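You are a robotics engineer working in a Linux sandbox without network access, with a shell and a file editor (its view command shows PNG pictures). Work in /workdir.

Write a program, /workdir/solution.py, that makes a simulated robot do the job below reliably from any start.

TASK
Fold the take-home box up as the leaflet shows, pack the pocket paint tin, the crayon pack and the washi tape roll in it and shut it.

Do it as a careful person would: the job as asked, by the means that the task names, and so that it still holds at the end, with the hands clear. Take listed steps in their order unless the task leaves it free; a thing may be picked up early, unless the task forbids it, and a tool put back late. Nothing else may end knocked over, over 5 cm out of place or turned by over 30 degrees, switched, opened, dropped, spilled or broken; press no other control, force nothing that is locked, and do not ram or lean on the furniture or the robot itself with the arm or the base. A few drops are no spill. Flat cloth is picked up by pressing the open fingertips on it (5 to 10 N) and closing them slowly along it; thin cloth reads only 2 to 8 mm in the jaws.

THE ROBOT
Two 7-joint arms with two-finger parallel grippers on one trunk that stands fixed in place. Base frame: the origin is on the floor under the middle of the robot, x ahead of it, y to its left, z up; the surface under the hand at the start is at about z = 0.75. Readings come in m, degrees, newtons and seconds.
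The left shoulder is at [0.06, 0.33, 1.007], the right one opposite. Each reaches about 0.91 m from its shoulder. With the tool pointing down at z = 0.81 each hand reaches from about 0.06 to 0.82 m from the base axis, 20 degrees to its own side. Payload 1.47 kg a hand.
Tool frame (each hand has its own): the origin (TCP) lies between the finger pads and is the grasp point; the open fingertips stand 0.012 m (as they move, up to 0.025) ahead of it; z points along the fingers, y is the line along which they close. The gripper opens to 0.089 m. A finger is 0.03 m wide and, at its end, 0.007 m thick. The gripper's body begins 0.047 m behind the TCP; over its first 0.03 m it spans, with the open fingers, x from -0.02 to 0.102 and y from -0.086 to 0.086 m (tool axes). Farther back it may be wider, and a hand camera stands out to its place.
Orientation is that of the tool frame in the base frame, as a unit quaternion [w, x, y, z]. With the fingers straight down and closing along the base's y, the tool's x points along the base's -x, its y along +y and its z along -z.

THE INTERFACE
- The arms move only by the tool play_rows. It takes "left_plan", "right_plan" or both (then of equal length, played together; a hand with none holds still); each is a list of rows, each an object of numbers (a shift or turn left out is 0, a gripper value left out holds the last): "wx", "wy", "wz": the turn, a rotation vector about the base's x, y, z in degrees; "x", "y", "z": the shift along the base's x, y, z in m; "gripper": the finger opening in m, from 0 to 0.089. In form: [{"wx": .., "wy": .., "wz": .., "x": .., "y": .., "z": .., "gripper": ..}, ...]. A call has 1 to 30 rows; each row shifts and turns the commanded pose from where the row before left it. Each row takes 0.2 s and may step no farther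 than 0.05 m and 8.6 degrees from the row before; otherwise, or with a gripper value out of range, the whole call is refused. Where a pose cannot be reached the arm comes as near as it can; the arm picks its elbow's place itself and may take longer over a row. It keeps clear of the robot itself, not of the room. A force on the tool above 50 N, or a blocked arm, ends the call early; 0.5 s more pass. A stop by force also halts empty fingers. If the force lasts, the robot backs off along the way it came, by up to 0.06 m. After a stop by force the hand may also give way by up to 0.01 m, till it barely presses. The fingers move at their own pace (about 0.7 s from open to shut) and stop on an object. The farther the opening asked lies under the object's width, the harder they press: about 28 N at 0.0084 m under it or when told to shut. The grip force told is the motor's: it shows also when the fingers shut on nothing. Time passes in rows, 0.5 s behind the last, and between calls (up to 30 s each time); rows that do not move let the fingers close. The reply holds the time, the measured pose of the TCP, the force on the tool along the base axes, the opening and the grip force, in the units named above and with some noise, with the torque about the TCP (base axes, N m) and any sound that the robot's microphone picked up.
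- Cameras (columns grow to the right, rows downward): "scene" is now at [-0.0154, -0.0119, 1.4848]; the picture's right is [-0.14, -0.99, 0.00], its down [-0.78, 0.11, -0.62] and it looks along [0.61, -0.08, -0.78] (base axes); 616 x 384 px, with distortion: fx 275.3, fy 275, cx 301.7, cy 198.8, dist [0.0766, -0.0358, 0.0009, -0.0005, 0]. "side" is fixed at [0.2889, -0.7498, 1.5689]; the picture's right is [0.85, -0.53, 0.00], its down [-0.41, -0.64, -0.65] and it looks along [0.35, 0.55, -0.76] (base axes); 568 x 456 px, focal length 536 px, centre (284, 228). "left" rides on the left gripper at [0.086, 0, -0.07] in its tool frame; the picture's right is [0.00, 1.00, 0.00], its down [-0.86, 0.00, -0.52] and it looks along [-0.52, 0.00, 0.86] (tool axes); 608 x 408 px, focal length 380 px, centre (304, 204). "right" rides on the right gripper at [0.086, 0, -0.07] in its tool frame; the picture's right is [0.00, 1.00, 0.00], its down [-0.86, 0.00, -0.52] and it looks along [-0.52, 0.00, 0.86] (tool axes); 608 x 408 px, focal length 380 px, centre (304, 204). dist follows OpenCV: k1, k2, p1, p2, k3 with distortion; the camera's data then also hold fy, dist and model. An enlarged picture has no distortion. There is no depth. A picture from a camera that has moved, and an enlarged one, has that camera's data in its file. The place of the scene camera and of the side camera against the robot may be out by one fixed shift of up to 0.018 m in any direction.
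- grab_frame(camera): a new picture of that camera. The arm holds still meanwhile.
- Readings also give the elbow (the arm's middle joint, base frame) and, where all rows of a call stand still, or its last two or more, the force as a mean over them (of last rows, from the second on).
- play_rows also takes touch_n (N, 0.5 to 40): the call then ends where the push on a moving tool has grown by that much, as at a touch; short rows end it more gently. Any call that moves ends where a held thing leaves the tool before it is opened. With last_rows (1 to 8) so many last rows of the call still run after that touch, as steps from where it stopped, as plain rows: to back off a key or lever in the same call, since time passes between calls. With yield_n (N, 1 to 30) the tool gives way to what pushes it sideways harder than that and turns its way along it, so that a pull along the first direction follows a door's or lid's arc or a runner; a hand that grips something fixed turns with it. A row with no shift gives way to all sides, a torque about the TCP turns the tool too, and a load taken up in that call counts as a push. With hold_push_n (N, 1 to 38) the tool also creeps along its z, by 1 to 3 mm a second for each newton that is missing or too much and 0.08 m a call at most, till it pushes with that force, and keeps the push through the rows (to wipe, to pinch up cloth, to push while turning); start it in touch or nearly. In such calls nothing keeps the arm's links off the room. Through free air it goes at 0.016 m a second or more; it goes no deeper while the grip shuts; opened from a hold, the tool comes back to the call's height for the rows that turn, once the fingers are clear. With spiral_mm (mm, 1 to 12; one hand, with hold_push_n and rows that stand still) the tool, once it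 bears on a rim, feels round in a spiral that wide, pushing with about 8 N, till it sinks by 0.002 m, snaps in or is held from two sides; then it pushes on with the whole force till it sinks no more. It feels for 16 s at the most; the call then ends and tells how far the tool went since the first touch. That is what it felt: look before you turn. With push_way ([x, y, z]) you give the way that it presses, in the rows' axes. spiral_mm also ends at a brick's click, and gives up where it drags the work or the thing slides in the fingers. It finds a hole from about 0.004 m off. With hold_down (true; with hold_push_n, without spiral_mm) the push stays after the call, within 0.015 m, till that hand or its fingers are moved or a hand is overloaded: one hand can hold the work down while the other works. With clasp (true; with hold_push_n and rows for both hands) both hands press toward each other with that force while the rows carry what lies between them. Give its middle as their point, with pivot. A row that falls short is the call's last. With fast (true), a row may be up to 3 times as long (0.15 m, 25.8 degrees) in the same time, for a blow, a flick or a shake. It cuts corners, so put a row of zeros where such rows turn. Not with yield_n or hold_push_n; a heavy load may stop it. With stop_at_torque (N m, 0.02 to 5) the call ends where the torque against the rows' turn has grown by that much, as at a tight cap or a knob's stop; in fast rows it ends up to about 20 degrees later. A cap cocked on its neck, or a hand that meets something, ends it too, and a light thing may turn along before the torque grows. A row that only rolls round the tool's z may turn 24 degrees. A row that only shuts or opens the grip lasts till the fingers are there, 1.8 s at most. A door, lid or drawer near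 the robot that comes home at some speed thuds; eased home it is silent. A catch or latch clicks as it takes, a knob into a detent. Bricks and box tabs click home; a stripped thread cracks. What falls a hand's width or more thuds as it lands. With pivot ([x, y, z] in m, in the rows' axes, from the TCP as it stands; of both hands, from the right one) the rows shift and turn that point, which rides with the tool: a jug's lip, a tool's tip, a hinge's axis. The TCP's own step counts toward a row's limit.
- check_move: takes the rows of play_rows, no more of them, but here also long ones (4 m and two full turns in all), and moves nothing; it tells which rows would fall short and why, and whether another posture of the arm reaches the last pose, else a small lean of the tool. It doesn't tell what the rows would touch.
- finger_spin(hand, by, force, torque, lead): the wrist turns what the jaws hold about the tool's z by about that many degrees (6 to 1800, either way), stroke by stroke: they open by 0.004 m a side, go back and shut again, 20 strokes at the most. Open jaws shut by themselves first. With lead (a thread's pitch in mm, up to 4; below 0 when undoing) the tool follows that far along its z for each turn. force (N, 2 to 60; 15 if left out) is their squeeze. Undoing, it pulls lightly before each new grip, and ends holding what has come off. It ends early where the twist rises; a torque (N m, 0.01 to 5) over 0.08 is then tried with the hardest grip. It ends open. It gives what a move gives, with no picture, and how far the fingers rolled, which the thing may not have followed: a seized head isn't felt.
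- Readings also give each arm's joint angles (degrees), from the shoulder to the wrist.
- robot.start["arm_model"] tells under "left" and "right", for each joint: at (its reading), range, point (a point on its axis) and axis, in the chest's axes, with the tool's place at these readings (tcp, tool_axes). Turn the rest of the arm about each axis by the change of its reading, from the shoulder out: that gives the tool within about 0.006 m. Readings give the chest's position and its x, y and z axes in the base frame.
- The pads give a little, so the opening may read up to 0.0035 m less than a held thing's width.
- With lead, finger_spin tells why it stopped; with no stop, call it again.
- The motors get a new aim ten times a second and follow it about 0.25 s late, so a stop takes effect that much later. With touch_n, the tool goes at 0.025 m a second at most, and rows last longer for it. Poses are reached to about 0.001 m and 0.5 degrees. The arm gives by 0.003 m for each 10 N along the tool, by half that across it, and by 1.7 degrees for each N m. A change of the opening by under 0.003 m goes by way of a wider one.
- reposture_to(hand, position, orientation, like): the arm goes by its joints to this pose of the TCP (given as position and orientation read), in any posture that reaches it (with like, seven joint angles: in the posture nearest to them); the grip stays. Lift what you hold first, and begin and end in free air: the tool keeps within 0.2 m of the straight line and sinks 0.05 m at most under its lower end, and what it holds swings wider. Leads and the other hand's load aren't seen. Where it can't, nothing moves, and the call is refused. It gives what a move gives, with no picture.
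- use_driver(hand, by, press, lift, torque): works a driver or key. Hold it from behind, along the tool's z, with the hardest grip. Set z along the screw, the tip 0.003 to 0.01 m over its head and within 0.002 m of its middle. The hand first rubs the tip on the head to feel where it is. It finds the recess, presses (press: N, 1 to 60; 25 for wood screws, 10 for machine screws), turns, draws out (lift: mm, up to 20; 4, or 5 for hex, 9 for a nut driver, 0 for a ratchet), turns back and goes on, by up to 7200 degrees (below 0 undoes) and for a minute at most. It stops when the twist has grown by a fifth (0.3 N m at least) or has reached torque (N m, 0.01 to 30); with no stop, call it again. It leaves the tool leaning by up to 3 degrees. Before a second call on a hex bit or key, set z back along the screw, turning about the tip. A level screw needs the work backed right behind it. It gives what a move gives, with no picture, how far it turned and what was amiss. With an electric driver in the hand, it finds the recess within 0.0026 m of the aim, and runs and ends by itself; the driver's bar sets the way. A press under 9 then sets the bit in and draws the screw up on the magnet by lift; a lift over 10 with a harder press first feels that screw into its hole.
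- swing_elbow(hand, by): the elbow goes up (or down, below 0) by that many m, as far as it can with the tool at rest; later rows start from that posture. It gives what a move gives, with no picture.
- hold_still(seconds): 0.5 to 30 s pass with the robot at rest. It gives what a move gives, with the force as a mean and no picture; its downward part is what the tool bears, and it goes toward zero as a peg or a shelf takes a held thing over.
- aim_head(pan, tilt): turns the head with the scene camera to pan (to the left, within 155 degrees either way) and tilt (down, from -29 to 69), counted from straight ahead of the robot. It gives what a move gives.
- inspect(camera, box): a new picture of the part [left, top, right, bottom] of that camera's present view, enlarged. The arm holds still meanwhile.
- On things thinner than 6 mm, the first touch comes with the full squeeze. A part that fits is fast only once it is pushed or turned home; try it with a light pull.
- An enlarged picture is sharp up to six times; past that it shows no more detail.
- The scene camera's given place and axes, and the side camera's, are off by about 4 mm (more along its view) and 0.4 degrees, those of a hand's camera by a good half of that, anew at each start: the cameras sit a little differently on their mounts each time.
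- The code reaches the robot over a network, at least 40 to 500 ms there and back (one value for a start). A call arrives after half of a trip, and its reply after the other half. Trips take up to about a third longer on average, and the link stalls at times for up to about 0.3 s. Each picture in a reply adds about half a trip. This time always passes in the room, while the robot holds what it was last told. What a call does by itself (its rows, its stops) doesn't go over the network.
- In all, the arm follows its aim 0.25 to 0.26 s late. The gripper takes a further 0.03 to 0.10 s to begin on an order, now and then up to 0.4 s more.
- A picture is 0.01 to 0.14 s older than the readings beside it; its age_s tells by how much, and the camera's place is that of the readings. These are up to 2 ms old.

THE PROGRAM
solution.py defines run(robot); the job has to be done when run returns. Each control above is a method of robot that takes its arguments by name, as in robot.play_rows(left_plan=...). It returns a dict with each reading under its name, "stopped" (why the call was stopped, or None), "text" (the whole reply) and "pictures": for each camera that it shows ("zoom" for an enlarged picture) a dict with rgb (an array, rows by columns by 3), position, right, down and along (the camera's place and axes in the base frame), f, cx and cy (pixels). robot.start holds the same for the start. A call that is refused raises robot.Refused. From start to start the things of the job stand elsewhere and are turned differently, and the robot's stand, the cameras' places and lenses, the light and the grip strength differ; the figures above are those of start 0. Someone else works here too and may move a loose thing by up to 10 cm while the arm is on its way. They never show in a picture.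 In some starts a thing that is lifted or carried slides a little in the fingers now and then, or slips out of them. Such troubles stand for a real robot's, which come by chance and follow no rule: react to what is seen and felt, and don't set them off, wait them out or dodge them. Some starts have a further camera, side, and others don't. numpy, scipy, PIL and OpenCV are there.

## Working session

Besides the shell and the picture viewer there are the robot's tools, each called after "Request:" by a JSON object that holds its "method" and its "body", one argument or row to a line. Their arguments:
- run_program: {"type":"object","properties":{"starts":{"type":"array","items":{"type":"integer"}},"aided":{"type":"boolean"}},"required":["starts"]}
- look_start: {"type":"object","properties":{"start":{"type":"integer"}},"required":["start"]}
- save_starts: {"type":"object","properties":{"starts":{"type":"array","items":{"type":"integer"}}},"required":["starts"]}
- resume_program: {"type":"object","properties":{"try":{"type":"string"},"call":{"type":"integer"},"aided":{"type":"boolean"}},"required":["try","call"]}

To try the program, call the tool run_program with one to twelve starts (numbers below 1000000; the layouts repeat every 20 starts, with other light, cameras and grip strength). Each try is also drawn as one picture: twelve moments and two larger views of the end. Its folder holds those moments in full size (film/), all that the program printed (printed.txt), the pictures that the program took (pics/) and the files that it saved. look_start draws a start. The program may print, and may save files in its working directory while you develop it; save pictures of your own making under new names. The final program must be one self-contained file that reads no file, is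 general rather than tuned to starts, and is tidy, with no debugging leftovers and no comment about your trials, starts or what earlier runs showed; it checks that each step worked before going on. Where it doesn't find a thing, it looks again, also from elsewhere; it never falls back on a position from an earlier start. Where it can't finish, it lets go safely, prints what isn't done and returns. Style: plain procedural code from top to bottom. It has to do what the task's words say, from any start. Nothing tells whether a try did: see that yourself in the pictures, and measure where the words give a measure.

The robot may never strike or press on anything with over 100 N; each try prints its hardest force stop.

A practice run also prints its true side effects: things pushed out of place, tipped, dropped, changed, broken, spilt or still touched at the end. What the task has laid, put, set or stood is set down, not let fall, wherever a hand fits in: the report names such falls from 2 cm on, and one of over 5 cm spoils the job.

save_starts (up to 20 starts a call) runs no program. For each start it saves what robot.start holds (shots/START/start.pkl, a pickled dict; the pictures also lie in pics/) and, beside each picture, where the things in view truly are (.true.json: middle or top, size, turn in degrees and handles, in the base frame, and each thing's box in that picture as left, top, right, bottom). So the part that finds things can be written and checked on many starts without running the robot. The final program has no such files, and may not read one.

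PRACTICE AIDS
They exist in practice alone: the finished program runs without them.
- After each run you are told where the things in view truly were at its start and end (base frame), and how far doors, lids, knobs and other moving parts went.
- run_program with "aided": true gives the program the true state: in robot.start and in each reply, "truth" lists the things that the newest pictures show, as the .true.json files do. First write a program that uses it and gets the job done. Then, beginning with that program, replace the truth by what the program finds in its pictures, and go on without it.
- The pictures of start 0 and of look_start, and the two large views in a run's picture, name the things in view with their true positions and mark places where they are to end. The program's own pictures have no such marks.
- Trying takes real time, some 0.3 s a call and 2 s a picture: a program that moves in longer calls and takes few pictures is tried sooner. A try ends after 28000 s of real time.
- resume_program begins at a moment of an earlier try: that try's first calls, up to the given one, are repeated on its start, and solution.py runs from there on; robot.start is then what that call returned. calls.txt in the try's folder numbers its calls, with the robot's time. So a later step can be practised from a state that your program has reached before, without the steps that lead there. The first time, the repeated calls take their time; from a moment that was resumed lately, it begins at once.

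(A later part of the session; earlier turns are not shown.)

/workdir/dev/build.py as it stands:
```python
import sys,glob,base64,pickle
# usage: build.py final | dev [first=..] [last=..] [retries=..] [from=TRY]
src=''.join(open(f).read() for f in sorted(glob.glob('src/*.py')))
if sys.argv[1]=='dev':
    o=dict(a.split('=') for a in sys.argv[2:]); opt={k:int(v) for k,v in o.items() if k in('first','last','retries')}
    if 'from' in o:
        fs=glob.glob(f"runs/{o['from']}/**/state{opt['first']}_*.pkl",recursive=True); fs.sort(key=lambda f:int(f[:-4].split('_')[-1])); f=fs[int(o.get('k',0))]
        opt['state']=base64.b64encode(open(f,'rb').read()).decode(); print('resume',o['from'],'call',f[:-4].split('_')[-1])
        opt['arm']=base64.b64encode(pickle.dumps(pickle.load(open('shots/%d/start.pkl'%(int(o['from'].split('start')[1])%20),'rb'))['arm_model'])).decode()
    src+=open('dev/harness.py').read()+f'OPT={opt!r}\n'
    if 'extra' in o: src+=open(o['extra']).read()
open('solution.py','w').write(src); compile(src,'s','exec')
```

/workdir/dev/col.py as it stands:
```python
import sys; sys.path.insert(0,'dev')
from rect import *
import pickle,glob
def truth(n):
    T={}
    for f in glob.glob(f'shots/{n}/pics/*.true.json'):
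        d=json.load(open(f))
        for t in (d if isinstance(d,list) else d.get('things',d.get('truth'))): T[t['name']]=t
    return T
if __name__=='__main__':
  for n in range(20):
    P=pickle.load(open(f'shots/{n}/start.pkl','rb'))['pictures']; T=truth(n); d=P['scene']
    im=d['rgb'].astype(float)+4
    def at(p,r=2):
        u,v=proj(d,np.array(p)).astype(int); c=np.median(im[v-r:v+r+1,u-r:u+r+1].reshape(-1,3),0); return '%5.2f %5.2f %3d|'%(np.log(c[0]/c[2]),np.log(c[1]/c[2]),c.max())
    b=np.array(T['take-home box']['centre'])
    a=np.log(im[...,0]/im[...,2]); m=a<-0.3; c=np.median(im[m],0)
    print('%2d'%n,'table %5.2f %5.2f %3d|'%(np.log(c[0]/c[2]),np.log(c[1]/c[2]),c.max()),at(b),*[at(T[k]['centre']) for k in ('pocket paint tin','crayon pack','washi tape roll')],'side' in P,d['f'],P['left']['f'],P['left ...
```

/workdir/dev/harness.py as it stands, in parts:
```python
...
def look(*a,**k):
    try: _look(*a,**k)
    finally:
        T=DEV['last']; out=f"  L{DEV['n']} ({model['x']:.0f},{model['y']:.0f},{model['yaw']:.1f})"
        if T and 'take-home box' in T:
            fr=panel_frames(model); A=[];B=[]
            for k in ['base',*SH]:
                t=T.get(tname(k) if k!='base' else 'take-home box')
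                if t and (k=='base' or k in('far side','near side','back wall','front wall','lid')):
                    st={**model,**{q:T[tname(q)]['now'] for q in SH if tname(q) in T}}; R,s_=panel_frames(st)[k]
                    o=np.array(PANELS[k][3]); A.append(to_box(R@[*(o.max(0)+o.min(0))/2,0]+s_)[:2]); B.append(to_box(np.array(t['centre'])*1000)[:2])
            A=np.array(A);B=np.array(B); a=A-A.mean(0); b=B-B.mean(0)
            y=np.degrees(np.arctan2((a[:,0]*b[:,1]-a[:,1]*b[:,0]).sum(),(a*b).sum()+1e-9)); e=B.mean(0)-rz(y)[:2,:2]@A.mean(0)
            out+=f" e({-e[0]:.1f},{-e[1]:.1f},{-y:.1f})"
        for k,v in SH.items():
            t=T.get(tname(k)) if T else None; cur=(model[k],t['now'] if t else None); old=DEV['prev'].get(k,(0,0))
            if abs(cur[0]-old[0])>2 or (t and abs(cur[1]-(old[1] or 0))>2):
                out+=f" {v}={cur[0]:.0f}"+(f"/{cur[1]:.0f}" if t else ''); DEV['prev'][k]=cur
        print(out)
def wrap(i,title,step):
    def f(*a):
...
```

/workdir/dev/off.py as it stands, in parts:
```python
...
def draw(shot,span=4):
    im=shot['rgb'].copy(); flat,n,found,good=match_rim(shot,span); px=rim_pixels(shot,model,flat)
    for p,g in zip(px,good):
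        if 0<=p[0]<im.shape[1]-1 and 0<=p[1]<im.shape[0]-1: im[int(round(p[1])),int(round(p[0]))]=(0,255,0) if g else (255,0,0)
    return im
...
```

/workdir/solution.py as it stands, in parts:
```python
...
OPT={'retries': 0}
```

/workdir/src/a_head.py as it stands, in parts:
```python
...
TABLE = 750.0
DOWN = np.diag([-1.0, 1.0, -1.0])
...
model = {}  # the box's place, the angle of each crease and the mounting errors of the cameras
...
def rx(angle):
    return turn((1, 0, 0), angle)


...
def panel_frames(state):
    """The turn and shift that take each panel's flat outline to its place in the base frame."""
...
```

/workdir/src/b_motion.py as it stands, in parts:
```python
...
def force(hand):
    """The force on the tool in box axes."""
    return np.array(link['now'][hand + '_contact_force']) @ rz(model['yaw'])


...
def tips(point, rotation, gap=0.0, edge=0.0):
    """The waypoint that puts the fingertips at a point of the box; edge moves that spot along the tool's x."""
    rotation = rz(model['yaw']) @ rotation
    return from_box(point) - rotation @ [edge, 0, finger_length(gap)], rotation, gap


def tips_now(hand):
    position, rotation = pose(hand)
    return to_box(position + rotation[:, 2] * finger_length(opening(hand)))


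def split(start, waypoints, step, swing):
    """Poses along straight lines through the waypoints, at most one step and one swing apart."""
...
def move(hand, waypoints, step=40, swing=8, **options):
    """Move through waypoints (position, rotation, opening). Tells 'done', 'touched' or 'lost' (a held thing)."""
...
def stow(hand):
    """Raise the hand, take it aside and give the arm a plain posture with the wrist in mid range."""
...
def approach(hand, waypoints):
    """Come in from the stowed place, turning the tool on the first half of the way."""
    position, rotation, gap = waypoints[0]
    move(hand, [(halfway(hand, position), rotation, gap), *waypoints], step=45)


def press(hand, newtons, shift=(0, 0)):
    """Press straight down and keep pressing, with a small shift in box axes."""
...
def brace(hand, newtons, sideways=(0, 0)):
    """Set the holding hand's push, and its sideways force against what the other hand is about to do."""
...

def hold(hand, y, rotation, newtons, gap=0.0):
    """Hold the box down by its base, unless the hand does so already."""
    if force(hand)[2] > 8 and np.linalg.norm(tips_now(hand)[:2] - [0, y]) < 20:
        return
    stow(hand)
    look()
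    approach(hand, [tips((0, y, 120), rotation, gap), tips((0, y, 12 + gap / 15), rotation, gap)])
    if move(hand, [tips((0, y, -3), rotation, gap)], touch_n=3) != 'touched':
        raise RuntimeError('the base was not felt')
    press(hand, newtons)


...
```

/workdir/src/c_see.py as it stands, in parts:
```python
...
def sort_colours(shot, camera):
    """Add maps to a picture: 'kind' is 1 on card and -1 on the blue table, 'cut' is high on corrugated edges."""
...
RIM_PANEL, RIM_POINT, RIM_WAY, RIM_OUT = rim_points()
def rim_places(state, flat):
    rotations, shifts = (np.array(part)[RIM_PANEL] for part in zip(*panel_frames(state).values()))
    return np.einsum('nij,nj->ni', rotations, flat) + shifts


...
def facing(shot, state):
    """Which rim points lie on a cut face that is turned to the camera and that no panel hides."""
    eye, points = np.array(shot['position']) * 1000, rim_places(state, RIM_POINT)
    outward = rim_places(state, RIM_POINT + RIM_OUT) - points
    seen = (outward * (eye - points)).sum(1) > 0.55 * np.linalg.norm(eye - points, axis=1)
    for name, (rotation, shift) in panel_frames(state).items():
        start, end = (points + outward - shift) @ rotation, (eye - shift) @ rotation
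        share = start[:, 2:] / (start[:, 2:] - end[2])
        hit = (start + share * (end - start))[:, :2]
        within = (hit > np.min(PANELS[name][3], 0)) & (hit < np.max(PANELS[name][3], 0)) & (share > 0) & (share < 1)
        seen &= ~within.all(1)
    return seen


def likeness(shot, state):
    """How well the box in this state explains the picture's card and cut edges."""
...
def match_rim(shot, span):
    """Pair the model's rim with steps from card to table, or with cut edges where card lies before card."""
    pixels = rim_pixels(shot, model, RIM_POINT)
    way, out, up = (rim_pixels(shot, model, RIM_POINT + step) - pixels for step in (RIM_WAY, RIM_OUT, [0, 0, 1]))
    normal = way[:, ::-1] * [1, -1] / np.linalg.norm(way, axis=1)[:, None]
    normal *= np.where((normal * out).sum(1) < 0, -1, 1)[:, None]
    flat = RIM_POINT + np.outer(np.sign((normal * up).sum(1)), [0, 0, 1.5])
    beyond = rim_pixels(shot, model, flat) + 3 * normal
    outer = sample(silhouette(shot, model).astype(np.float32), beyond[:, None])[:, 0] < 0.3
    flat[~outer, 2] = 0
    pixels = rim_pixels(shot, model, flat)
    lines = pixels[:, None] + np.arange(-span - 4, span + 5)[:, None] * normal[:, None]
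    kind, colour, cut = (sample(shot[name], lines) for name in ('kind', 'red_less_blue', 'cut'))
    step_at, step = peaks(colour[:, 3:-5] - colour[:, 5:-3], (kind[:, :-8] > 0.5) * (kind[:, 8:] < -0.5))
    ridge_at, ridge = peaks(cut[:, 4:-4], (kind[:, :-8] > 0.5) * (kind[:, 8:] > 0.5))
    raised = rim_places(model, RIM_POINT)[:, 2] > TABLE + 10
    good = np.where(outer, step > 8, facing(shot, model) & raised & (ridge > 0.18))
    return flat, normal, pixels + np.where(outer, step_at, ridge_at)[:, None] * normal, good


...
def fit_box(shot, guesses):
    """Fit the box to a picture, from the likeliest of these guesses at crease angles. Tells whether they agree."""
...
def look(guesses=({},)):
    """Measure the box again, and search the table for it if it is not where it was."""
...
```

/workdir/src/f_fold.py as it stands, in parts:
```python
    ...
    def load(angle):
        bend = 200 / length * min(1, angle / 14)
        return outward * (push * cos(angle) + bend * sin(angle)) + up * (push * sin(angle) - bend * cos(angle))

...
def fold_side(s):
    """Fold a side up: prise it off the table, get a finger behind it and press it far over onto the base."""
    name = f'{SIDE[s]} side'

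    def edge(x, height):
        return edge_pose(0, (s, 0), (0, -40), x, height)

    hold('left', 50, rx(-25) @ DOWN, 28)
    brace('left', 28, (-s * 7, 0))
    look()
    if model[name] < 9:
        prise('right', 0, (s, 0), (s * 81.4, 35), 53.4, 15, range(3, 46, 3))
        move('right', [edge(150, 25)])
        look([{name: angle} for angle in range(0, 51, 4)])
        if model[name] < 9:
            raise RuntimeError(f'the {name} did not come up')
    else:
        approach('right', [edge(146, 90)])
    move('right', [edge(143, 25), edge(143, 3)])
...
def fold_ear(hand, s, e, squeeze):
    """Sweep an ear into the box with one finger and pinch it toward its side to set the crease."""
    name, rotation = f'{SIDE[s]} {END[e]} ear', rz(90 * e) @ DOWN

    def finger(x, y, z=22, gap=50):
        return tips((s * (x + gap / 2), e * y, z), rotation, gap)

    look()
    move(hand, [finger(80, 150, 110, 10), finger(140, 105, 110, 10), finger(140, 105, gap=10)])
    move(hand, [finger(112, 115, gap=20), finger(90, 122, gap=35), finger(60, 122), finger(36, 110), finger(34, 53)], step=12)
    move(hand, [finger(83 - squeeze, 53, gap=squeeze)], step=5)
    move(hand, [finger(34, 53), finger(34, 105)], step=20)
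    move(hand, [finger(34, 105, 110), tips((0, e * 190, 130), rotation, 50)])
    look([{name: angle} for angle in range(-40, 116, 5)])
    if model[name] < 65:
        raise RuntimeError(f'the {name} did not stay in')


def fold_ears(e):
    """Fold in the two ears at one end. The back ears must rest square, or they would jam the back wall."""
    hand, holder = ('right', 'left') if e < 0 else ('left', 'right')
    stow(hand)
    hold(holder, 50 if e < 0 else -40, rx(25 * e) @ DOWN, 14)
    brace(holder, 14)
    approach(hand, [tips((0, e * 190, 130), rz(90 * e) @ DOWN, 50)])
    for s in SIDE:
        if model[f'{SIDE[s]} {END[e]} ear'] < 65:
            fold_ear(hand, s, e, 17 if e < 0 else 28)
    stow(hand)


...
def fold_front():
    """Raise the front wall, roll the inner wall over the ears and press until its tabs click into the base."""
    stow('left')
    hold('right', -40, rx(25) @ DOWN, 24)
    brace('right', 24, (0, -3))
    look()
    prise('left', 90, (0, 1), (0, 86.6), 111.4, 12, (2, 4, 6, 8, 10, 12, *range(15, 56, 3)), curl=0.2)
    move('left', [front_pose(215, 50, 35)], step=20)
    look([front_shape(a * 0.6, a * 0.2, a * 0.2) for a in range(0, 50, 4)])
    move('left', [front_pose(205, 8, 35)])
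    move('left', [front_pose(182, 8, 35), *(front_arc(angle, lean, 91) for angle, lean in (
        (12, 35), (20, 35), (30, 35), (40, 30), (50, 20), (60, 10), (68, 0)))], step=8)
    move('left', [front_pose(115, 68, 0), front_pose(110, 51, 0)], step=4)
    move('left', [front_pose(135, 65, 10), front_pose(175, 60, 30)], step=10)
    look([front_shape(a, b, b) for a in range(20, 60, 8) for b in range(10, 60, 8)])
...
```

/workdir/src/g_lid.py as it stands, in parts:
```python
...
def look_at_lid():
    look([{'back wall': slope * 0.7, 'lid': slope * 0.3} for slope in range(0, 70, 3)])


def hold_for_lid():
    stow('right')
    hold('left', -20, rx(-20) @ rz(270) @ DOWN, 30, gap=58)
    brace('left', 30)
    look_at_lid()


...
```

Request:
{"method": "run_program", "body": {
  "starts": [17,7,3,12],
  "aided": true
}}

```text
start 17: the program ran to its end; ended at 193 s after 100 calls; force stops 0; side effects: none; picture: runs/056_start17/film.png
truly, at the start (base frame, m): take-home box middle [0.426, -0.091, 0.751], turned -176.0 degrees; pocket paint tin middle [0.6, 0.184, 0.759], turned 176.0 degrees; take-home box inside top [0.426, -0.093, 0.753], turned -176.0 degrees; crayon pack middle [0.458, 0.234, 0.759], turned 96.0 degrees; washi tape roll middle [0.328, 0.152, 0.759], turned -96.0 degrees; take-home box left side middle [0.534, -0.083, 0.751], turned to -0.0 degrees (shut 90.0, open 0.0); take-home box back wall middle [0.434, -0.204, 0.751], turned to -0.0 degrees (shut 90.0, open 0.0); take-home box front wall middle [0.418, 0.022, 0.751], turned to -0.0 degrees (shut 90.0, open 0.0); take-home box right side middle [0.318, -0.098, 0.751], turned to -0.0 degrees (shut 90.0, open 0.0); take-home box left back ear middle [0.542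, -0.196, 0.751], turned to 0.0 degrees (shut 90.0, open 0.0); take-home box left front ear middle [0.526, 0.029, 0.751], turned to -0.0 degrees (shut 90.0, open 0.0); take-home box wall top middle [0.416, 0.052, 0.751], turned to -0.0 degrees (shut 90.0, open 0.0); take-home box right back ear middle [0.326, -0.211, 0.751], turned to 0.0 degrees (shut 90.0, open 0.0); take-home box inner wall middle [0.414, 0.081, 0.751], turned to -0.0 degrees (shut 90.0, open 0.0); take-home box right front ear middle [0.311, 0.014, 0.751], turned to -0.0 degrees (shut 90.0, open 0.0); box leaflet middle [0.721, -0.187, 0.883], turned -88.0 degrees
truly, at the end (base frame, m): take-home box middle [0.391, -0.151, 0.752], turned 175.0 degrees; pocket paint tin middle [0.6, 0.184, 0.759], turned 176.0 degrees; take-home box inside top [0.391, -0.153, 0.753], turned 175.0 degrees; crayon pack middle [0.458, 0.234, 0.759], turned 96.0 degrees; washi tape roll middle [0.328, 0.152, 0.759], turned -96.0 degrees; take-home box lid flap middle [0.361, -0.475, 0.752], turned to 0.0 degrees (shut 90.0, open 0.0); take-home box lid middle [0.371, -0.372, 0.751], turned to 0.0 degrees (shut 90.0, open 0.0); take-home box right lid wing middle [0.273, -0.366, 0.752], turned to 0.0 degrees (shut 90.0, open 0.0); take-home box left lid wing middle [0.467, -0.384, 0.752], turned to 0.1 degrees (shut 90.0, open 0.0); take-home box right back ear middle [0.281, -0.25, 0.776], turned to -31.9 degrees (shut 90.0, open 0.0); take-home box back wall middle [0.381, -0.264, 0.752], turned to -0.0 degrees (shut 90.0, open 0.0); take-home box left back ear middle [0.487, -0.273, 0.76], turned to 0.1 degrees (shut 90.0, open 0.0); folded painting t-shirt middle [0.639, 0.575, 0.781], turned -89.0 degrees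; folded painting t-shirt middle [0.642, 0.58, 0.76], turned -91.0 degrees; take-home box right side middle [0.307, -0.144, 0.778], turned to 82.9 degrees (shut 90.0, open 0.0)
truly, parts that move: take-home box left side turns from 90 (shut) to 0 (open) degrees: -0 at the start, -0 to 45 on the way, 18.8 at the end; take-home box back wall turns from 90 (shut) to 0 (open) degrees: -0 at the start, -0 to 0.1 on the way, -0 at the end; take-home box front wall turns from 90 (shut) to 0 (open) degrees: -0 at the start, -0 to 0.2 on the way, 0.1 at the end; take-home box right side turns from 90 (shut) to 0 (open) degrees: -0 at the start, -0 to 158.3 on the way, 82.9 at the end; take-home box left back ear turns from 90 (shut) to 0 (open) degrees: 0 at the start, 0 to 0.1 on the way, 0.1 at the end; take-home box left front ear turns from 90 (shut) to 0 (open) degrees: -0 at the start, -0 to -0 on the way, 0 at the end; take-home box wall top turns from 90 (shut) to 0 (open) degrees: -0 at the start, -0 to -0 on the way, -0 at the end; take-home box right back ear turns from 90 (shut) to 0 (open) degrees: 0 at the start, -68.7 to 0 on the way, -31.9 at the end
#0 find the blank @0 t=0
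#1 make room @25 t=47
  work [ 390. -150.   -5.]
#2 fold the near side @29 t=47
  L30 (425,-91,3.7) e(-0.8,0.4,-0.2)
  L37 (427,-92,3.6) e(-0.9,-0.2,-0.2)
  L45 (427,-92,3.7) e(-1.0,-0.0,-0.3) sN=20/19
  L55 (434,-89,7.8) e(-0.9,-0.0,-0.2) sN=82/83 efN=-32/-32 ebN=-32/-32
#3 slide the box within reach @55 t=106
  L61 (428,-88,8.3) e(-0.9,0.6,-0.3)
  L72 (389,-150,-5.1) e(-1.3,-0.1,-0.2)
#4 fold the far side @72 t=136
  L73 (389,-150,-5.1) e(-1.2,-0.1,-0.2)
  L79 (390,-152,-5.2) e(-1.5,-0.4,-0.2)
  L90 (390,-152,-5.5) e(-1.3,-0.2,-0.2) sF=0/19
Could not fold the far side: the far side did not come up.
#4 fold the far side @100 t=193
dev stop

start 7: the program ran to its end; ended at 193 s after 117 calls; force stops 0; side effects: none; picture: runs/056_start7/film.png
truly, at the start (base frame, m): take-home box middle [0.469, -0.135, 0.751], turned 164.0 degrees; pocket paint tin middle [0.474, 0.206, 0.759], turned 72.0 degrees; take-home box inside top [0.469, -0.136, 0.753], turned 164.0 degrees; crayon pack middle [0.673, 0.22, 0.759], turned 165.0 degrees; washi tape roll middle [0.373, 0.112, 0.759], turned 45.0 degrees; take-home box front wall middle [0.501, -0.026, 0.751], turned to -0.0 degrees (shut 90.0, open 0.0); take-home box right side middle [0.365, -0.105, 0.751], turned to -0.0 degrees (shut 90.0, open 0.0); take-home box wall top middle [0.509, 0.003, 0.751], turned to -0.0 degrees (shut 90.0, open 0.0); take-home box right front ear middle [0.397, 0.003, 0.751], turned to -0.0 degrees (shut 90.0, open 0.0); take-home box left side middle [0.573, -0.165, 0.751], turned to -0.0 degrees (shut 90.0, open 0.0); take-home box inner wall middle [0.517, 0.031, 0.751], turned to -0.0 degrees (shut 90.0, open 0.0); take-home box back wall middle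 [0.438, -0.244, 0.751], turned to -0.0 degrees (shut 90.0, open 0.0); take-home box left front ear middle [0.604, -0.057, 0.751], turned to -0.0 degrees (shut 90.0, open 0.0); take-home box right back ear middle [0.334, -0.213, 0.751], turned to 0.0 degrees (shut 90.0, open 0.0); take-home box left back ear middle [0.542, -0.273, 0.751], turned to 0.0 degrees (shut 90.0, open 0.0); take-home box lid middle [0.408, -0.347, 0.751], turned to 0.0 degrees (shut 90.0, open 0.0)
truly, at the end (base frame, m): take-home box middle [0.442, -0.122, 0.752], turned 174.0 degrees; pocket paint tin middle [0.474, 0.206, 0.759], turned 72.0 degrees; take-home box inside top [0.441, -0.124, 0.753], turned 174.0 degrees; crayon pack middle [0.673, 0.22, 0.759], turned 165.0 degrees; washi tape roll middle [0.355, 0.149, 0.759], turned 44.0 degrees; take-home box lid flap middle [0.41, -0.445, 0.752], turned to 0.0 degrees (shut 90.0, open 0.0); take-home box right lid wing middle [0.323, -0.336, 0.752], turned to 0.0 degrees (shut 90.0, open 0.0); take-home box lid middle [0.42, -0.342, 0.751], turned to 0.0 degrees (shut 90.0, open 0.0); take-home box left lid wing middle [0.517, -0.355, 0.752], turned to 0.1 degrees (shut 90.0, open 0.0); take-home box right back ear middle [0.331, -0.219, 0.775], turned to -33.0 degrees (shut 90.0, open 0.0); take-home box back wall middle [0.431, -0.235, 0.751], turned to -0.0 degrees (shut 90.0, open 0.0); take-home box left back ear middle [0.537, -0.244, 0.76], turned to 0.2 degrees (shut 90.0, open 0.0)
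truly, parts that move: take-home box front wall turns from 90 (shut) to 0 (open) degrees: -0 at the start, -0 to 0.1 on the way, 0.1 at the end; take-home box right side turns from 90 (shut) to 0 (open) degrees: -0 at the start, -0 to 159.5 on the way, 81.9 at the end; take-home box wall top turns from 90 (shut) to 0 (open) degrees: -0 at the start, -0 to -0 on the way, 0 at the end; take-home box right front ear turns from 90 (shut) to 0 (open) degrees: -0 at the start, -72.3 to -0 on the way, -33.4 at the end; take-home box left side turns from 90 (shut) to 0 (open) degrees: -0 at the start, -0 to 46.5 on the way, 19.3 at the end; take-home box inner wall turns from 90 (shut) to 0 (open) degrees: -0 at the start, -0 to -0 on the way, 0 at the end; take-home box back wall turns from 90 (shut) to 0 (open) degrees: -0 at the start, -0 to 0.4 on the way, -0 at the end; take-home box left front ear turns from 90 (shut) to 0 (open) degrees: -0 at the start, -0 to 0.1 on the way, 0.1 at the end
#0 find the blank @0 t=0
#1 make room @25 t=40
  work [ 440. -120.   -5.]
#2 fold the near side @45 t=63
  L46 (469,-136,-16.4) e(-0.1,-0.9,-0.3)
  L52 (469,-137,-16.5) e(-0.4,-1.2,-0.2)
  L63 (470,-137,-16.4) e(-0.4,-1.5,-0.2) sN=20/20
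  L73 (471,-136,-15.4) e(-0.5,-1.1,-0.2) sN=80/82 efN=-33/-34 ebN=-33/-34
#3 slide the box within reach @73 t=114
  L79 (467,-133,-15.0) e(-0.4,-1.0,-0.3)
  L90 (440,-122,-5.5) e(-0.6,-0.9,-0.0)
#4 fold the far side @90 t=140
  L91 (440,-122,-5.5) e(-0.7,-1.0,-0.1)
  L97 (441,-124,-5.7) e(-0.5,-0.9,-0.2)
  L107 (441,-124,-5.8) e(-0.6,-1.0,-0.3) sF=0/19
Could not fold the far side: the far side did not come up.
#4 fold the far side @117 t=193
dev stop

start 3: the program ran to its end; ended at 261 s after 150 calls; force stops 0; side effects: none; picture: runs/056_start3/film.png
truly, at the start (base frame, m): take-home box middle [0.555, -0.304, 0.751], turned -179.0 degrees; pocket paint tin middle [0.383, 0.116, 0.759], turned -26.0 degrees; take-home box inside top [0.555, -0.305, 0.753], turned -179.0 degrees; crayon pack middle [0.497, 0.159, 0.759], turned -34.0 degrees; washi tape roll middle [0.548, -0.05, 0.759], turned -12.0 degrees; take-home box right side middle [0.447, -0.305, 0.751], turned to -0.0 degrees (shut 90.0, open 0.0); take-home box right back ear middle [0.449, -0.418, 0.751], turned to 0.0 degrees (shut 90.0, open 0.0); take-home box right front ear middle [0.445, -0.193, 0.751], turned to -0.0 degrees (shut 90.0, open 0.0); take-home box back wall middle [0.557, -0.417, 0.751], turned to -0.0 degrees (shut 90.0, open 0.0); take-home box front wall middle [0.553, -0.19, 0.751], turned to -0.0 degrees (shut 90.0, open 0.0); take-home box wall top middle [0.553, -0.161, 0.751], turned to -0.0 degrees (shut 90.0, open 0.0); take-home box right lid wing middle [0.461, -0.53, 0.751], turned to 0.0 degrees (shut 90.0, open 0.0); take-home box left side middle [0.663, -0.302, 0.751], turned to -0.0 degrees (shut 90.0, open 0.0); take-home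 box inner wall middle [0.552, -0.131, 0.751], turned to -0.0 degrees (shut 90.0, open 0.0); take-home box lid middle [0.558, -0.525, 0.751], turned to 0.0 degrees (shut 90.0, open 0.0); take-home box left back ear middle [0.665, -0.415, 0.751], turned to 0.0 degrees (shut 90.0, open 0.0)
truly, at the end (base frame, m): take-home box middle [0.44, -0.121, 0.752], turned 175.0 degrees; pocket paint tin middle [0.37, 0.189, 0.759], turned -26.0 degrees; take-home box inside top [0.44, -0.122, 0.753], turned 175.0 degrees; crayon pack middle [0.496, 0.199, 0.759], turned -33.0 degrees; washi tape roll middle [0.638, 0.052, 0.759], turned -12.0 degrees; take-home box lid flap middle [0.411, -0.444, 0.752], turned to 0.0 degrees (shut 90.0, open 0.0); take-home box right lid wing middle [0.323, -0.336, 0.752], turned to 0.1 degrees (shut 90.0, open 0.0); take-home box lid middle [0.421, -0.341, 0.751], turned to 0.0 degrees (shut 90.0, open 0.0); take-home box left lid wing middle [0.517, -0.353, 0.752], turned to 0.1 degrees (shut 90.0, open 0.0); take-home box right back ear middle [0.33, -0.219, 0.776], turned to -33.7 degrees (shut 90.0, open 0.0); take-home box back wall middle [0.43, -0.233, 0.752], turned to -0.0 degrees (shut 90.0, open 0.0); take-home box left back ear middle [0.536, -0.242, 0.76], turned to 0.3 degrees (shut 90.0, open 0.0); folded painting t-shirt middle [0.689, 0.526, 0.781], turned -89.0 degrees
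truly, parts that move: take-home box right side turns from 90 (shut) to 0 (open) degrees: -0 at the start, -0 to 159.5 on the way, 82.6 at the end; take-home box right back ear turns from 90 (shut) to 0 (open) degrees: 0 at the start, -72.3 to 0.1 on the way, -33.7 at the end; take-home box right front ear turns from 90 (shut) to 0 (open) degrees: -0 at the start, -72.3 to -0 on the way, -33.7 at the end; take-home box back wall turns from 90 (shut) to 0 (open) degrees: -0 at the start, -0 to 0.1 on the way, -0 at the end; take-home box front wall turns from 90 (shut) to 0 (open) degrees: -0 at the start, -0 to 0.1 on the way, 0.1 at the end; take-home box wall top turns from 90 (shut) to 0 (open) degrees: -0 at the start, -0 to -0 on the way, -0 at the end; take-home box right lid wing turns from 90 (shut) to 0 (open) degrees: 0 at the start, 0 to 0.1 on the way, 0.1 at the end; take-home box left side turns from 90 (shut) to 0 (open) degrees: -0 at the start, -0 to 45.3 on the way, 18.7 at the end
#0 find the blank @0 t=0
#1 make room @25 t=42
Trying again: the crayon pack is not in the fingers.
  work [ 440. -120.   -5.]
#2 fold the near side @82 t=122
  L83 (556,-303,1.0) e(0.7,1.1,0.2)
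  L89 (558,-306,0.8) e(1.1,1.0,0.1)
  L97 (559,-306,0.8) e(1.1,1.2,0.2) sN=20/20
  L107 (561,-305,2.1) e(0.9,0.8,0.1) sN=81/83 efN=-34/-34 ebN=-34/-34
#3 slide the box within reach @107 t=173
  L113 (555,-302,2.6) e(1.0,1.1,0.2)
  L124 (440,-119,-4.7) e(-0.5,1.2,0.2)
#4 fold the far side @124 t=203
  L125 (439,-119,-4.7) e(-0.6,1.3,0.2)
  L131 (440,-120,-4.8) e(-0.3,1.2,0.0)
  L140 (440,-120,-5.1) e(-0.3,1.0,0.0) sF=0/19
Could not fold the far side: the far side did not come up.
#4 fold the far side @150 t=261
dev stop

start 12: the program ran to its end; ended at 207 s after 99 calls; force stops 0; side effects: none; picture: runs/056_start12/film.png
truly, at the start (base frame, m): take-home box middle [0.452, -0.082, 0.751], turned -166.0 degrees; pocket paint tin middle [0.487, 0.203, 0.759], turned 154.0 degrees; take-home box inside top [0.453, -0.084, 0.753], turned -166.0 degrees; crayon pack middle [0.686, 0.113, 0.759], turned -118.0 degrees; washi tape roll middle [0.363, 0.16, 0.759], turned -82.0 degrees; take-home box back wall middle [0.481, -0.192, 0.751], turned to -0.0 degrees (shut 90.0, open 0.0); take-home box right back ear middle [0.376, -0.218, 0.751], turned to 0.0 degrees (shut 90.0, open 0.0); take-home box right side middle [0.348, -0.109, 0.751], turned to -0.0 degrees (shut 90.0, open 0.0); take-home box inner wall middle [0.409, 0.085, 0.751], turned to -0.0 degrees (shut 90.0, open 0.0); take-home box lid middle [0.508, -0.296, 0.751], turned to 0.0 degrees (shut 90.0, open 0.0); take-home box left back ear middle [0.585, -0.164, 0.751], turned to 0.0 degrees (shut 90.0, open 0.0); take-home box right lid wing middle [0.414, -0.324, 0.751], turned to 0.0 degrees (shut 90.0, open 0.0); take-home box wall top middle [0.417, 0.057, 0.751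], turned to -0.0 degrees (shut 90.0, open 0.0); take-home box left side middle [0.557, -0.055, 0.751], turned to -0.0 degrees (shut 90.0, open 0.0); take-home box left front ear middle [0.529, 0.054, 0.751], turned to -0.0 degrees (shut 90.0, open 0.0); take-home box front wall middle [0.424, 0.028, 0.751], turned to -0.0 degrees (shut 90.0, open 0.0)
truly, at the end (base frame, m): take-home box middle [0.442, -0.132, 0.751], turned 175.0 degrees; pocket paint tin middle [0.487, 0.203, 0.759], turned 154.0 degrees; take-home box inside top [0.442, -0.133, 0.753], turned 175.0 degrees; crayon pack middle [0.686, 0.113, 0.759], turned -118.0 degrees; washi tape roll middle [0.363, 0.16, 0.759], turned -82.0 degrees; take-home box lid flap middle [0.412, -0.455, 0.752], turned to 0.0 degrees (shut 90.0, open 0.0); take-home box right lid wing middle [0.324, -0.347, 0.752], turned to 0.0 degrees (shut 90.0, open 0.0); take-home box lid middle [0.422, -0.352, 0.752], turned to -0.0 degrees (shut 90.0, open 0.0); take-home box left lid wing middle [0.519, -0.364, 0.752], turned to 0.0 degrees (shut 90.0, open 0.0); take-home box right back ear middle [0.332, -0.23, 0.776], turned to -32.5 degrees (shut 90.0, open 0.0); take-home box back wall middle [0.431, -0.245, 0.752], turned to 0.0 degrees (shut 90.0, open 0.0); take-home box left back ear middle [0.537, -0.253, 0.761], turned to 0.1 degrees (shut 90.0, open 0.0)
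truly, parts that move: take-home box back wall turns from 90 (shut) to 0 (open) degrees: -0 at the start, -0 to 0.1 on the way, 0 at the end; take-home box right back ear turns from 90 (shut) to 0 (open) degrees: 0 at the start, -69.3 to 0 on the way, -32.5 at the end; take-home box right side turns from 90 (shut) to 0 (open) degrees: -0 at the start, -0 to 158.5 on the way, 83.5 at the end; take-home box inner wall turns from 90 (shut) to 0 (open) degrees: -0 at the start, -0 to -0 on the way, -0 at the end; take-home box lid turns from 90 (shut) to 0 (open) degrees: 0 at the start, -0.1 to 0 on the way, -0 at the end; take-home box left back ear turns from 90 (shut) to 0 (open) degrees: 0 at the start, 0 to 0.1 on the way, 0.1 at the end; take-home box right lid wing turns from 90 (shut) to 0 (open) degrees: 0 at the start, 0 to 0 on the way, 0 at the end; take-home box wall top turns from 90 (shut) to 0 (open) degrees: -0 at the start, -0 to -0 on the way, 0 at the end
#0 find the blank @0 t=0
#1 make room @25 t=48
  work [ 440. -130.   -5.]
#2 fold the near side @29 t=48
  L30 (453,-82,14.4) e(0.7,0.5,-0.3)
  L37 (454,-83,14.3) e(0.4,-0.1,-0.2)
  L46 (454,-83,14.4) e(0.6,0.1,-0.2) sN=18/18
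  L56 (455,-83,15.4) e(0.5,0.2,-0.1) sN=82/84 efN=-33/-33 ebN=-33/-32
#3 slide the box within reach @56 t=111
  L62 (452,-81,15.8) e(0.8,0.5,-0.3)
  L73 (441,-132,-5.2) e(0.6,0.3,-0.2)
#4 fold the far side @73 t=144
  L74 (441,-132,-5.2) e(0.5,0.4,-0.2)
  L80 (442,-133,-5.3) e(-0.0,-0.0,0.0)
  L89 (442,-133,-5.5) e(0.0,-0.1,-0.1) sF=0/20
Could not fold the far side: the far side did not come up.
#4 fold the far side @99 t=207
dev stop
```

```bash
cd /workdir; cat > dev/rl.py <<'E'
exec(open('dev/off.py').read())
# replay looks: rl.py run:n ...
ims=[]
for a in sys.argv[1:]:
    r,n=a.split(':'); d=pickle.load(open(glob.glob(f'runs/{r}/look{int(n):04d}.pkl')[0],'rb')); model.update(d['model']); sh=sort_colours(d['shot'],'scene')
    sc=[round(likeness(sh,{**model,**g})) for g in d['guesses']]; ok=fit_box(sh,d['guesses'])
    print(a,ok,{k:(round(model[k]),d['truth'].get(k)) for k in d['guesses'][0]},np.array(sc)-max(sc) if len(sc)<30 else ''); ims.append(draw(sh))
ims=[cv2.resize(i,(680,424)) for i in ims]
if len(ims)%2: ims.append(ims[0]*0)
Image.fromarray(np.vstack([np.hstack(ims[i:i+2]) for i in range(0,len(ims),2)])).save('pics/m.png')
E
python dev/rl.py 056_start17:90 056_start7:107; dev/tr 056_start3 30 50; cat runs/056_start3/stops.txt | cut -c1-300
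```

```text
056_start17:90 True {'far side': (0, 18.8)} [   0 -598 -317 -129 -122 -181 -380 -534 -584 -657 -681 -659 -638]
056_start7:107 True {'far side': (0, 19.3)} [    0 -1194  -846  -609  -559  -590  -804 -1005 -1116 -1202 -1258 -1255 -1250]
30 transfer.pick:729 L[-51.1 463 105 ] F[1 -0 0] g80.0/0
31 pick.settle:199 L[-51.2 463.7 104.1] F[0 0 1] g80.0/0
33 transfer.pick:745 L[-46.8 462.8 31.8] F[-0 -1 0] g66.2/0
34 transfer.pick:746 L[-47 463.6 7 ] F[-0 1 0] g66.2/0
35 pick.grip:188 L[-47 463.5 1.8] F[0 0 0] g32.0/0
36 pick.grip:188 L[-47 463.5 6.9] F[-0 0 -0] g66.1/0
39 transfer.stow:221 L[-212.8 736.8 269.8] F[-0 -1 0] g66.1/0
41 transfer.stow:227 L[-213.2 736.1 265.7] F[-0 -0 -0] g0.0/22
43 transfer.pick:729 L[-27.1 379.7 105.9] F[-0 -0 0] g80.3/0
44 pick.settle:199 L[-27.2 380 105.7] F[1 0 -0] g80.3/0
46 transfer.pick:745 L[-23.3 377.1 30.6] F[0 -1 -0] g66.3/0
47 transfer.pick:746 L[-23.8 377.9 4.5] F[-0 0 -1] g66.3/0
48 pick.grip:188 L[-23.9 377.7 0.4] F[-1 1 0] g41.6/24
49 make_room.transfer:769 L[-48.9 501.6 28.6] F[0 -1 -0] g41.6/25
50 make_room.transfer:772 L[-48.5 501.1 0.7] F[-0 -1 -0] g41.6/25cat: runs/056_start3/stops.txt: No such file or directory
```

View /workdir/pics/m.png

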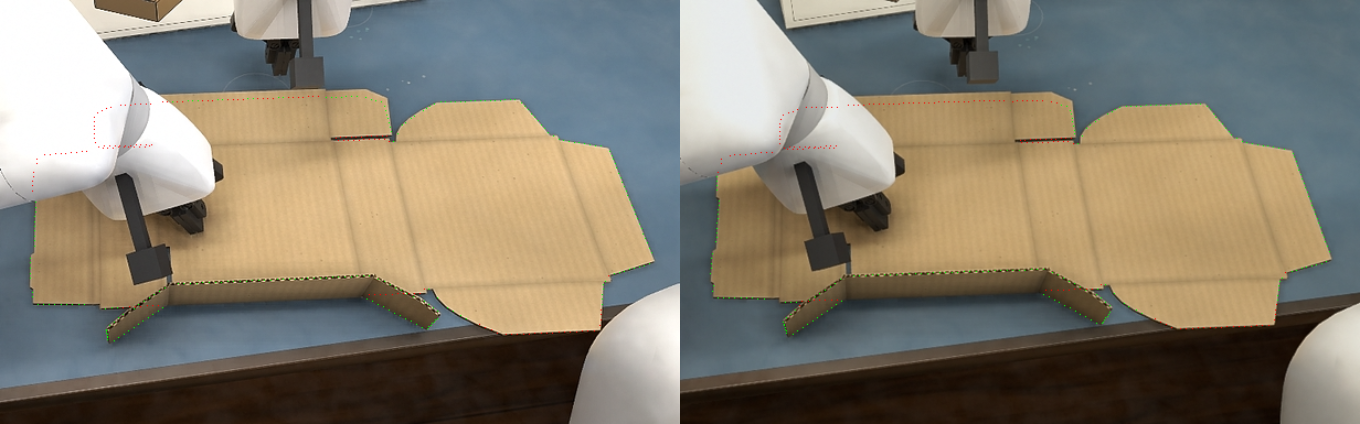

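```bash
cd /workdir; python - <<'E'
p='src/c_see.py'; s=open(p).read()
def rep(a,b):
    global s
    assert s.count(a)==1,(a,s.count(a)); s=s.replace(a,b)
rep('"""Which rim points lie on a cut face that is turned to the camera and that no panel hides."""','"""Which rim points lie on a raised cut face that is turned to the camera and that no panel hides."""')
rep("    for name, (rotation, shift) in panel_frames(state).items():\n        start, end","    seen &= points[:, 2] > TABLE + 10\n    for name, (rotation, shift) in panel_frames(state).items():\n        start, end")
rep("    raised = rim_places(model, RIM_POINT)[:, 2] > TABLE + 10\n","")
rep(" & raised & "," & ")
open(p,'w').write(s)
p='dev/harness.py'; s=open(p).read()
rep("        print(out)\n","""            if t and abs(cur[0]-cur[1])>7:
                out+=f" !{v}={cur[0]:.0f}/{cur[1]:.0f}"
                if OPT.get('patch'): model[k]=cur[1]
        print(out)
""")
open(p,'w').write(s)
p='dev/build.py'; s=open(p).read()
rep("'retries')","'retries','patch')")
open(p,'w').write(s)
p='src/b_motion.py'; s=open(p).read()
rep('''def hold(hand, y, rotation, newtons, gap=0.0):
    """Hold the box down by its base, unless the hand does so already."""
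    if force(hand)[2] > 8 and np.linalg.norm(tips_now(hand)[:2] - [0, y]) < 20:
        return
    stow(hand)
    look()
    approach(hand, [tips((0, y, 120), rotation, gap), tips((0, y, 12 + gap / 15), rotation, gap)])
    if move(hand, [tips((0, y, -3), rotation, gap)], touch_n=3) != 'touched':
        raise RuntimeError('the base was not felt')
    press(hand, newtons)
''','''def hold(hand, y, rotation, newtons, sideways=(0, 0), gap=0.0):
    """Hold the box down by its base, and see where it lies under the hand."""
    if force(hand)[2] < 8 or np.linalg.norm(tips_now(hand)[:2] - [0, y]) > 12:
        stow(hand)
        look()
        approach(hand, [tips((0, y, 120), rotation, gap), tips((0, y, 12 + gap / 15), rotation, gap)])
        if move(hand, [tips((0, y, -3), rotation, gap)], touch_n=3) != 'touched':
            raise RuntimeError('the base was not felt')
        press(hand, newtons)
    brace(hand, newtons, sideways)
    look()
    if np.linalg.norm(tips_now(hand)[:2] - [0, y]) > 16:
        raise RuntimeError('the box was moved')
''')
open(p,'w').write(s)
p='src/f_fold.py'; s=open(p).read()
rep("""    hold('left', 50, rx(-25) @ DOWN, 28)
    brace('left', 28, (-s * 7, 0))
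    look()
""","""    hold('left', 50, rx(-25) @ DOWN, 28, (-s * 7, 0))
""")
rep("    brace(holder, 14)\n","")
rep("    look()\n    move(hand, [finger(80","    move(hand, [finger(80")
rep("""    hold('right', -40, rx(25) @ DOWN, 24)
    brace('right', 24, (0, -3))
    look()
""","""    hold('right', -40, rx(25) @ DOWN, 24, (0, -3))
""")
open(p,'w').write(s)
p='src/g_lid.py'; s=open(p).read()
rep("""    brace('left', 30)
    look_at_lid()
""","")
open(p,'w').write(s)
E
python dev/rl.py 056_start17:90 056_start7:107 056_start7:73 056_start12:56 056_start3:97;python dev/build.py dev retries=0 patch=1
```

```text
056_start17:90 True {'far side': (17, 18.8)} [-858 -476 -195   -7    0  -59 -258 -412 -462 -535 -559 -537 -516]
056_start7:107 True {'far side': (18, 19.3)} [-981 -635 -287  -50    0  -31 -245 -446 -557 -643 -699 -696 -691]
056_start7:73 True {'near side': (80, 82.0), 'near back ear': (-33, -33.5), 'near front ear': (-33, -33.5)} [-15260 -14369 -13286 -12289 -10961 -10145  -9112  -8288  -7742  -6841  -7791  -8733  -8328  -6784      0  -1770  -6738  -8291]
056_start12:56 True {'near side': (82, 83.6), 'near back ear': (-33, -32.5), 'near front ear': (-33, -32.6)} [-18413 -17844 -17085 -16030 -15016 -13693 -12537 -11569 -10592  -9569  -8564  -9541  -9535  -8596  -1846      0  -7374  -9404]
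056_start3:97 True {'near side': (20, 19.6)} [ -5713  -5269  -4765  -4348  -3370      0  -4929  -7286  -7731  -8301  -9001  -9785 -10435]
```

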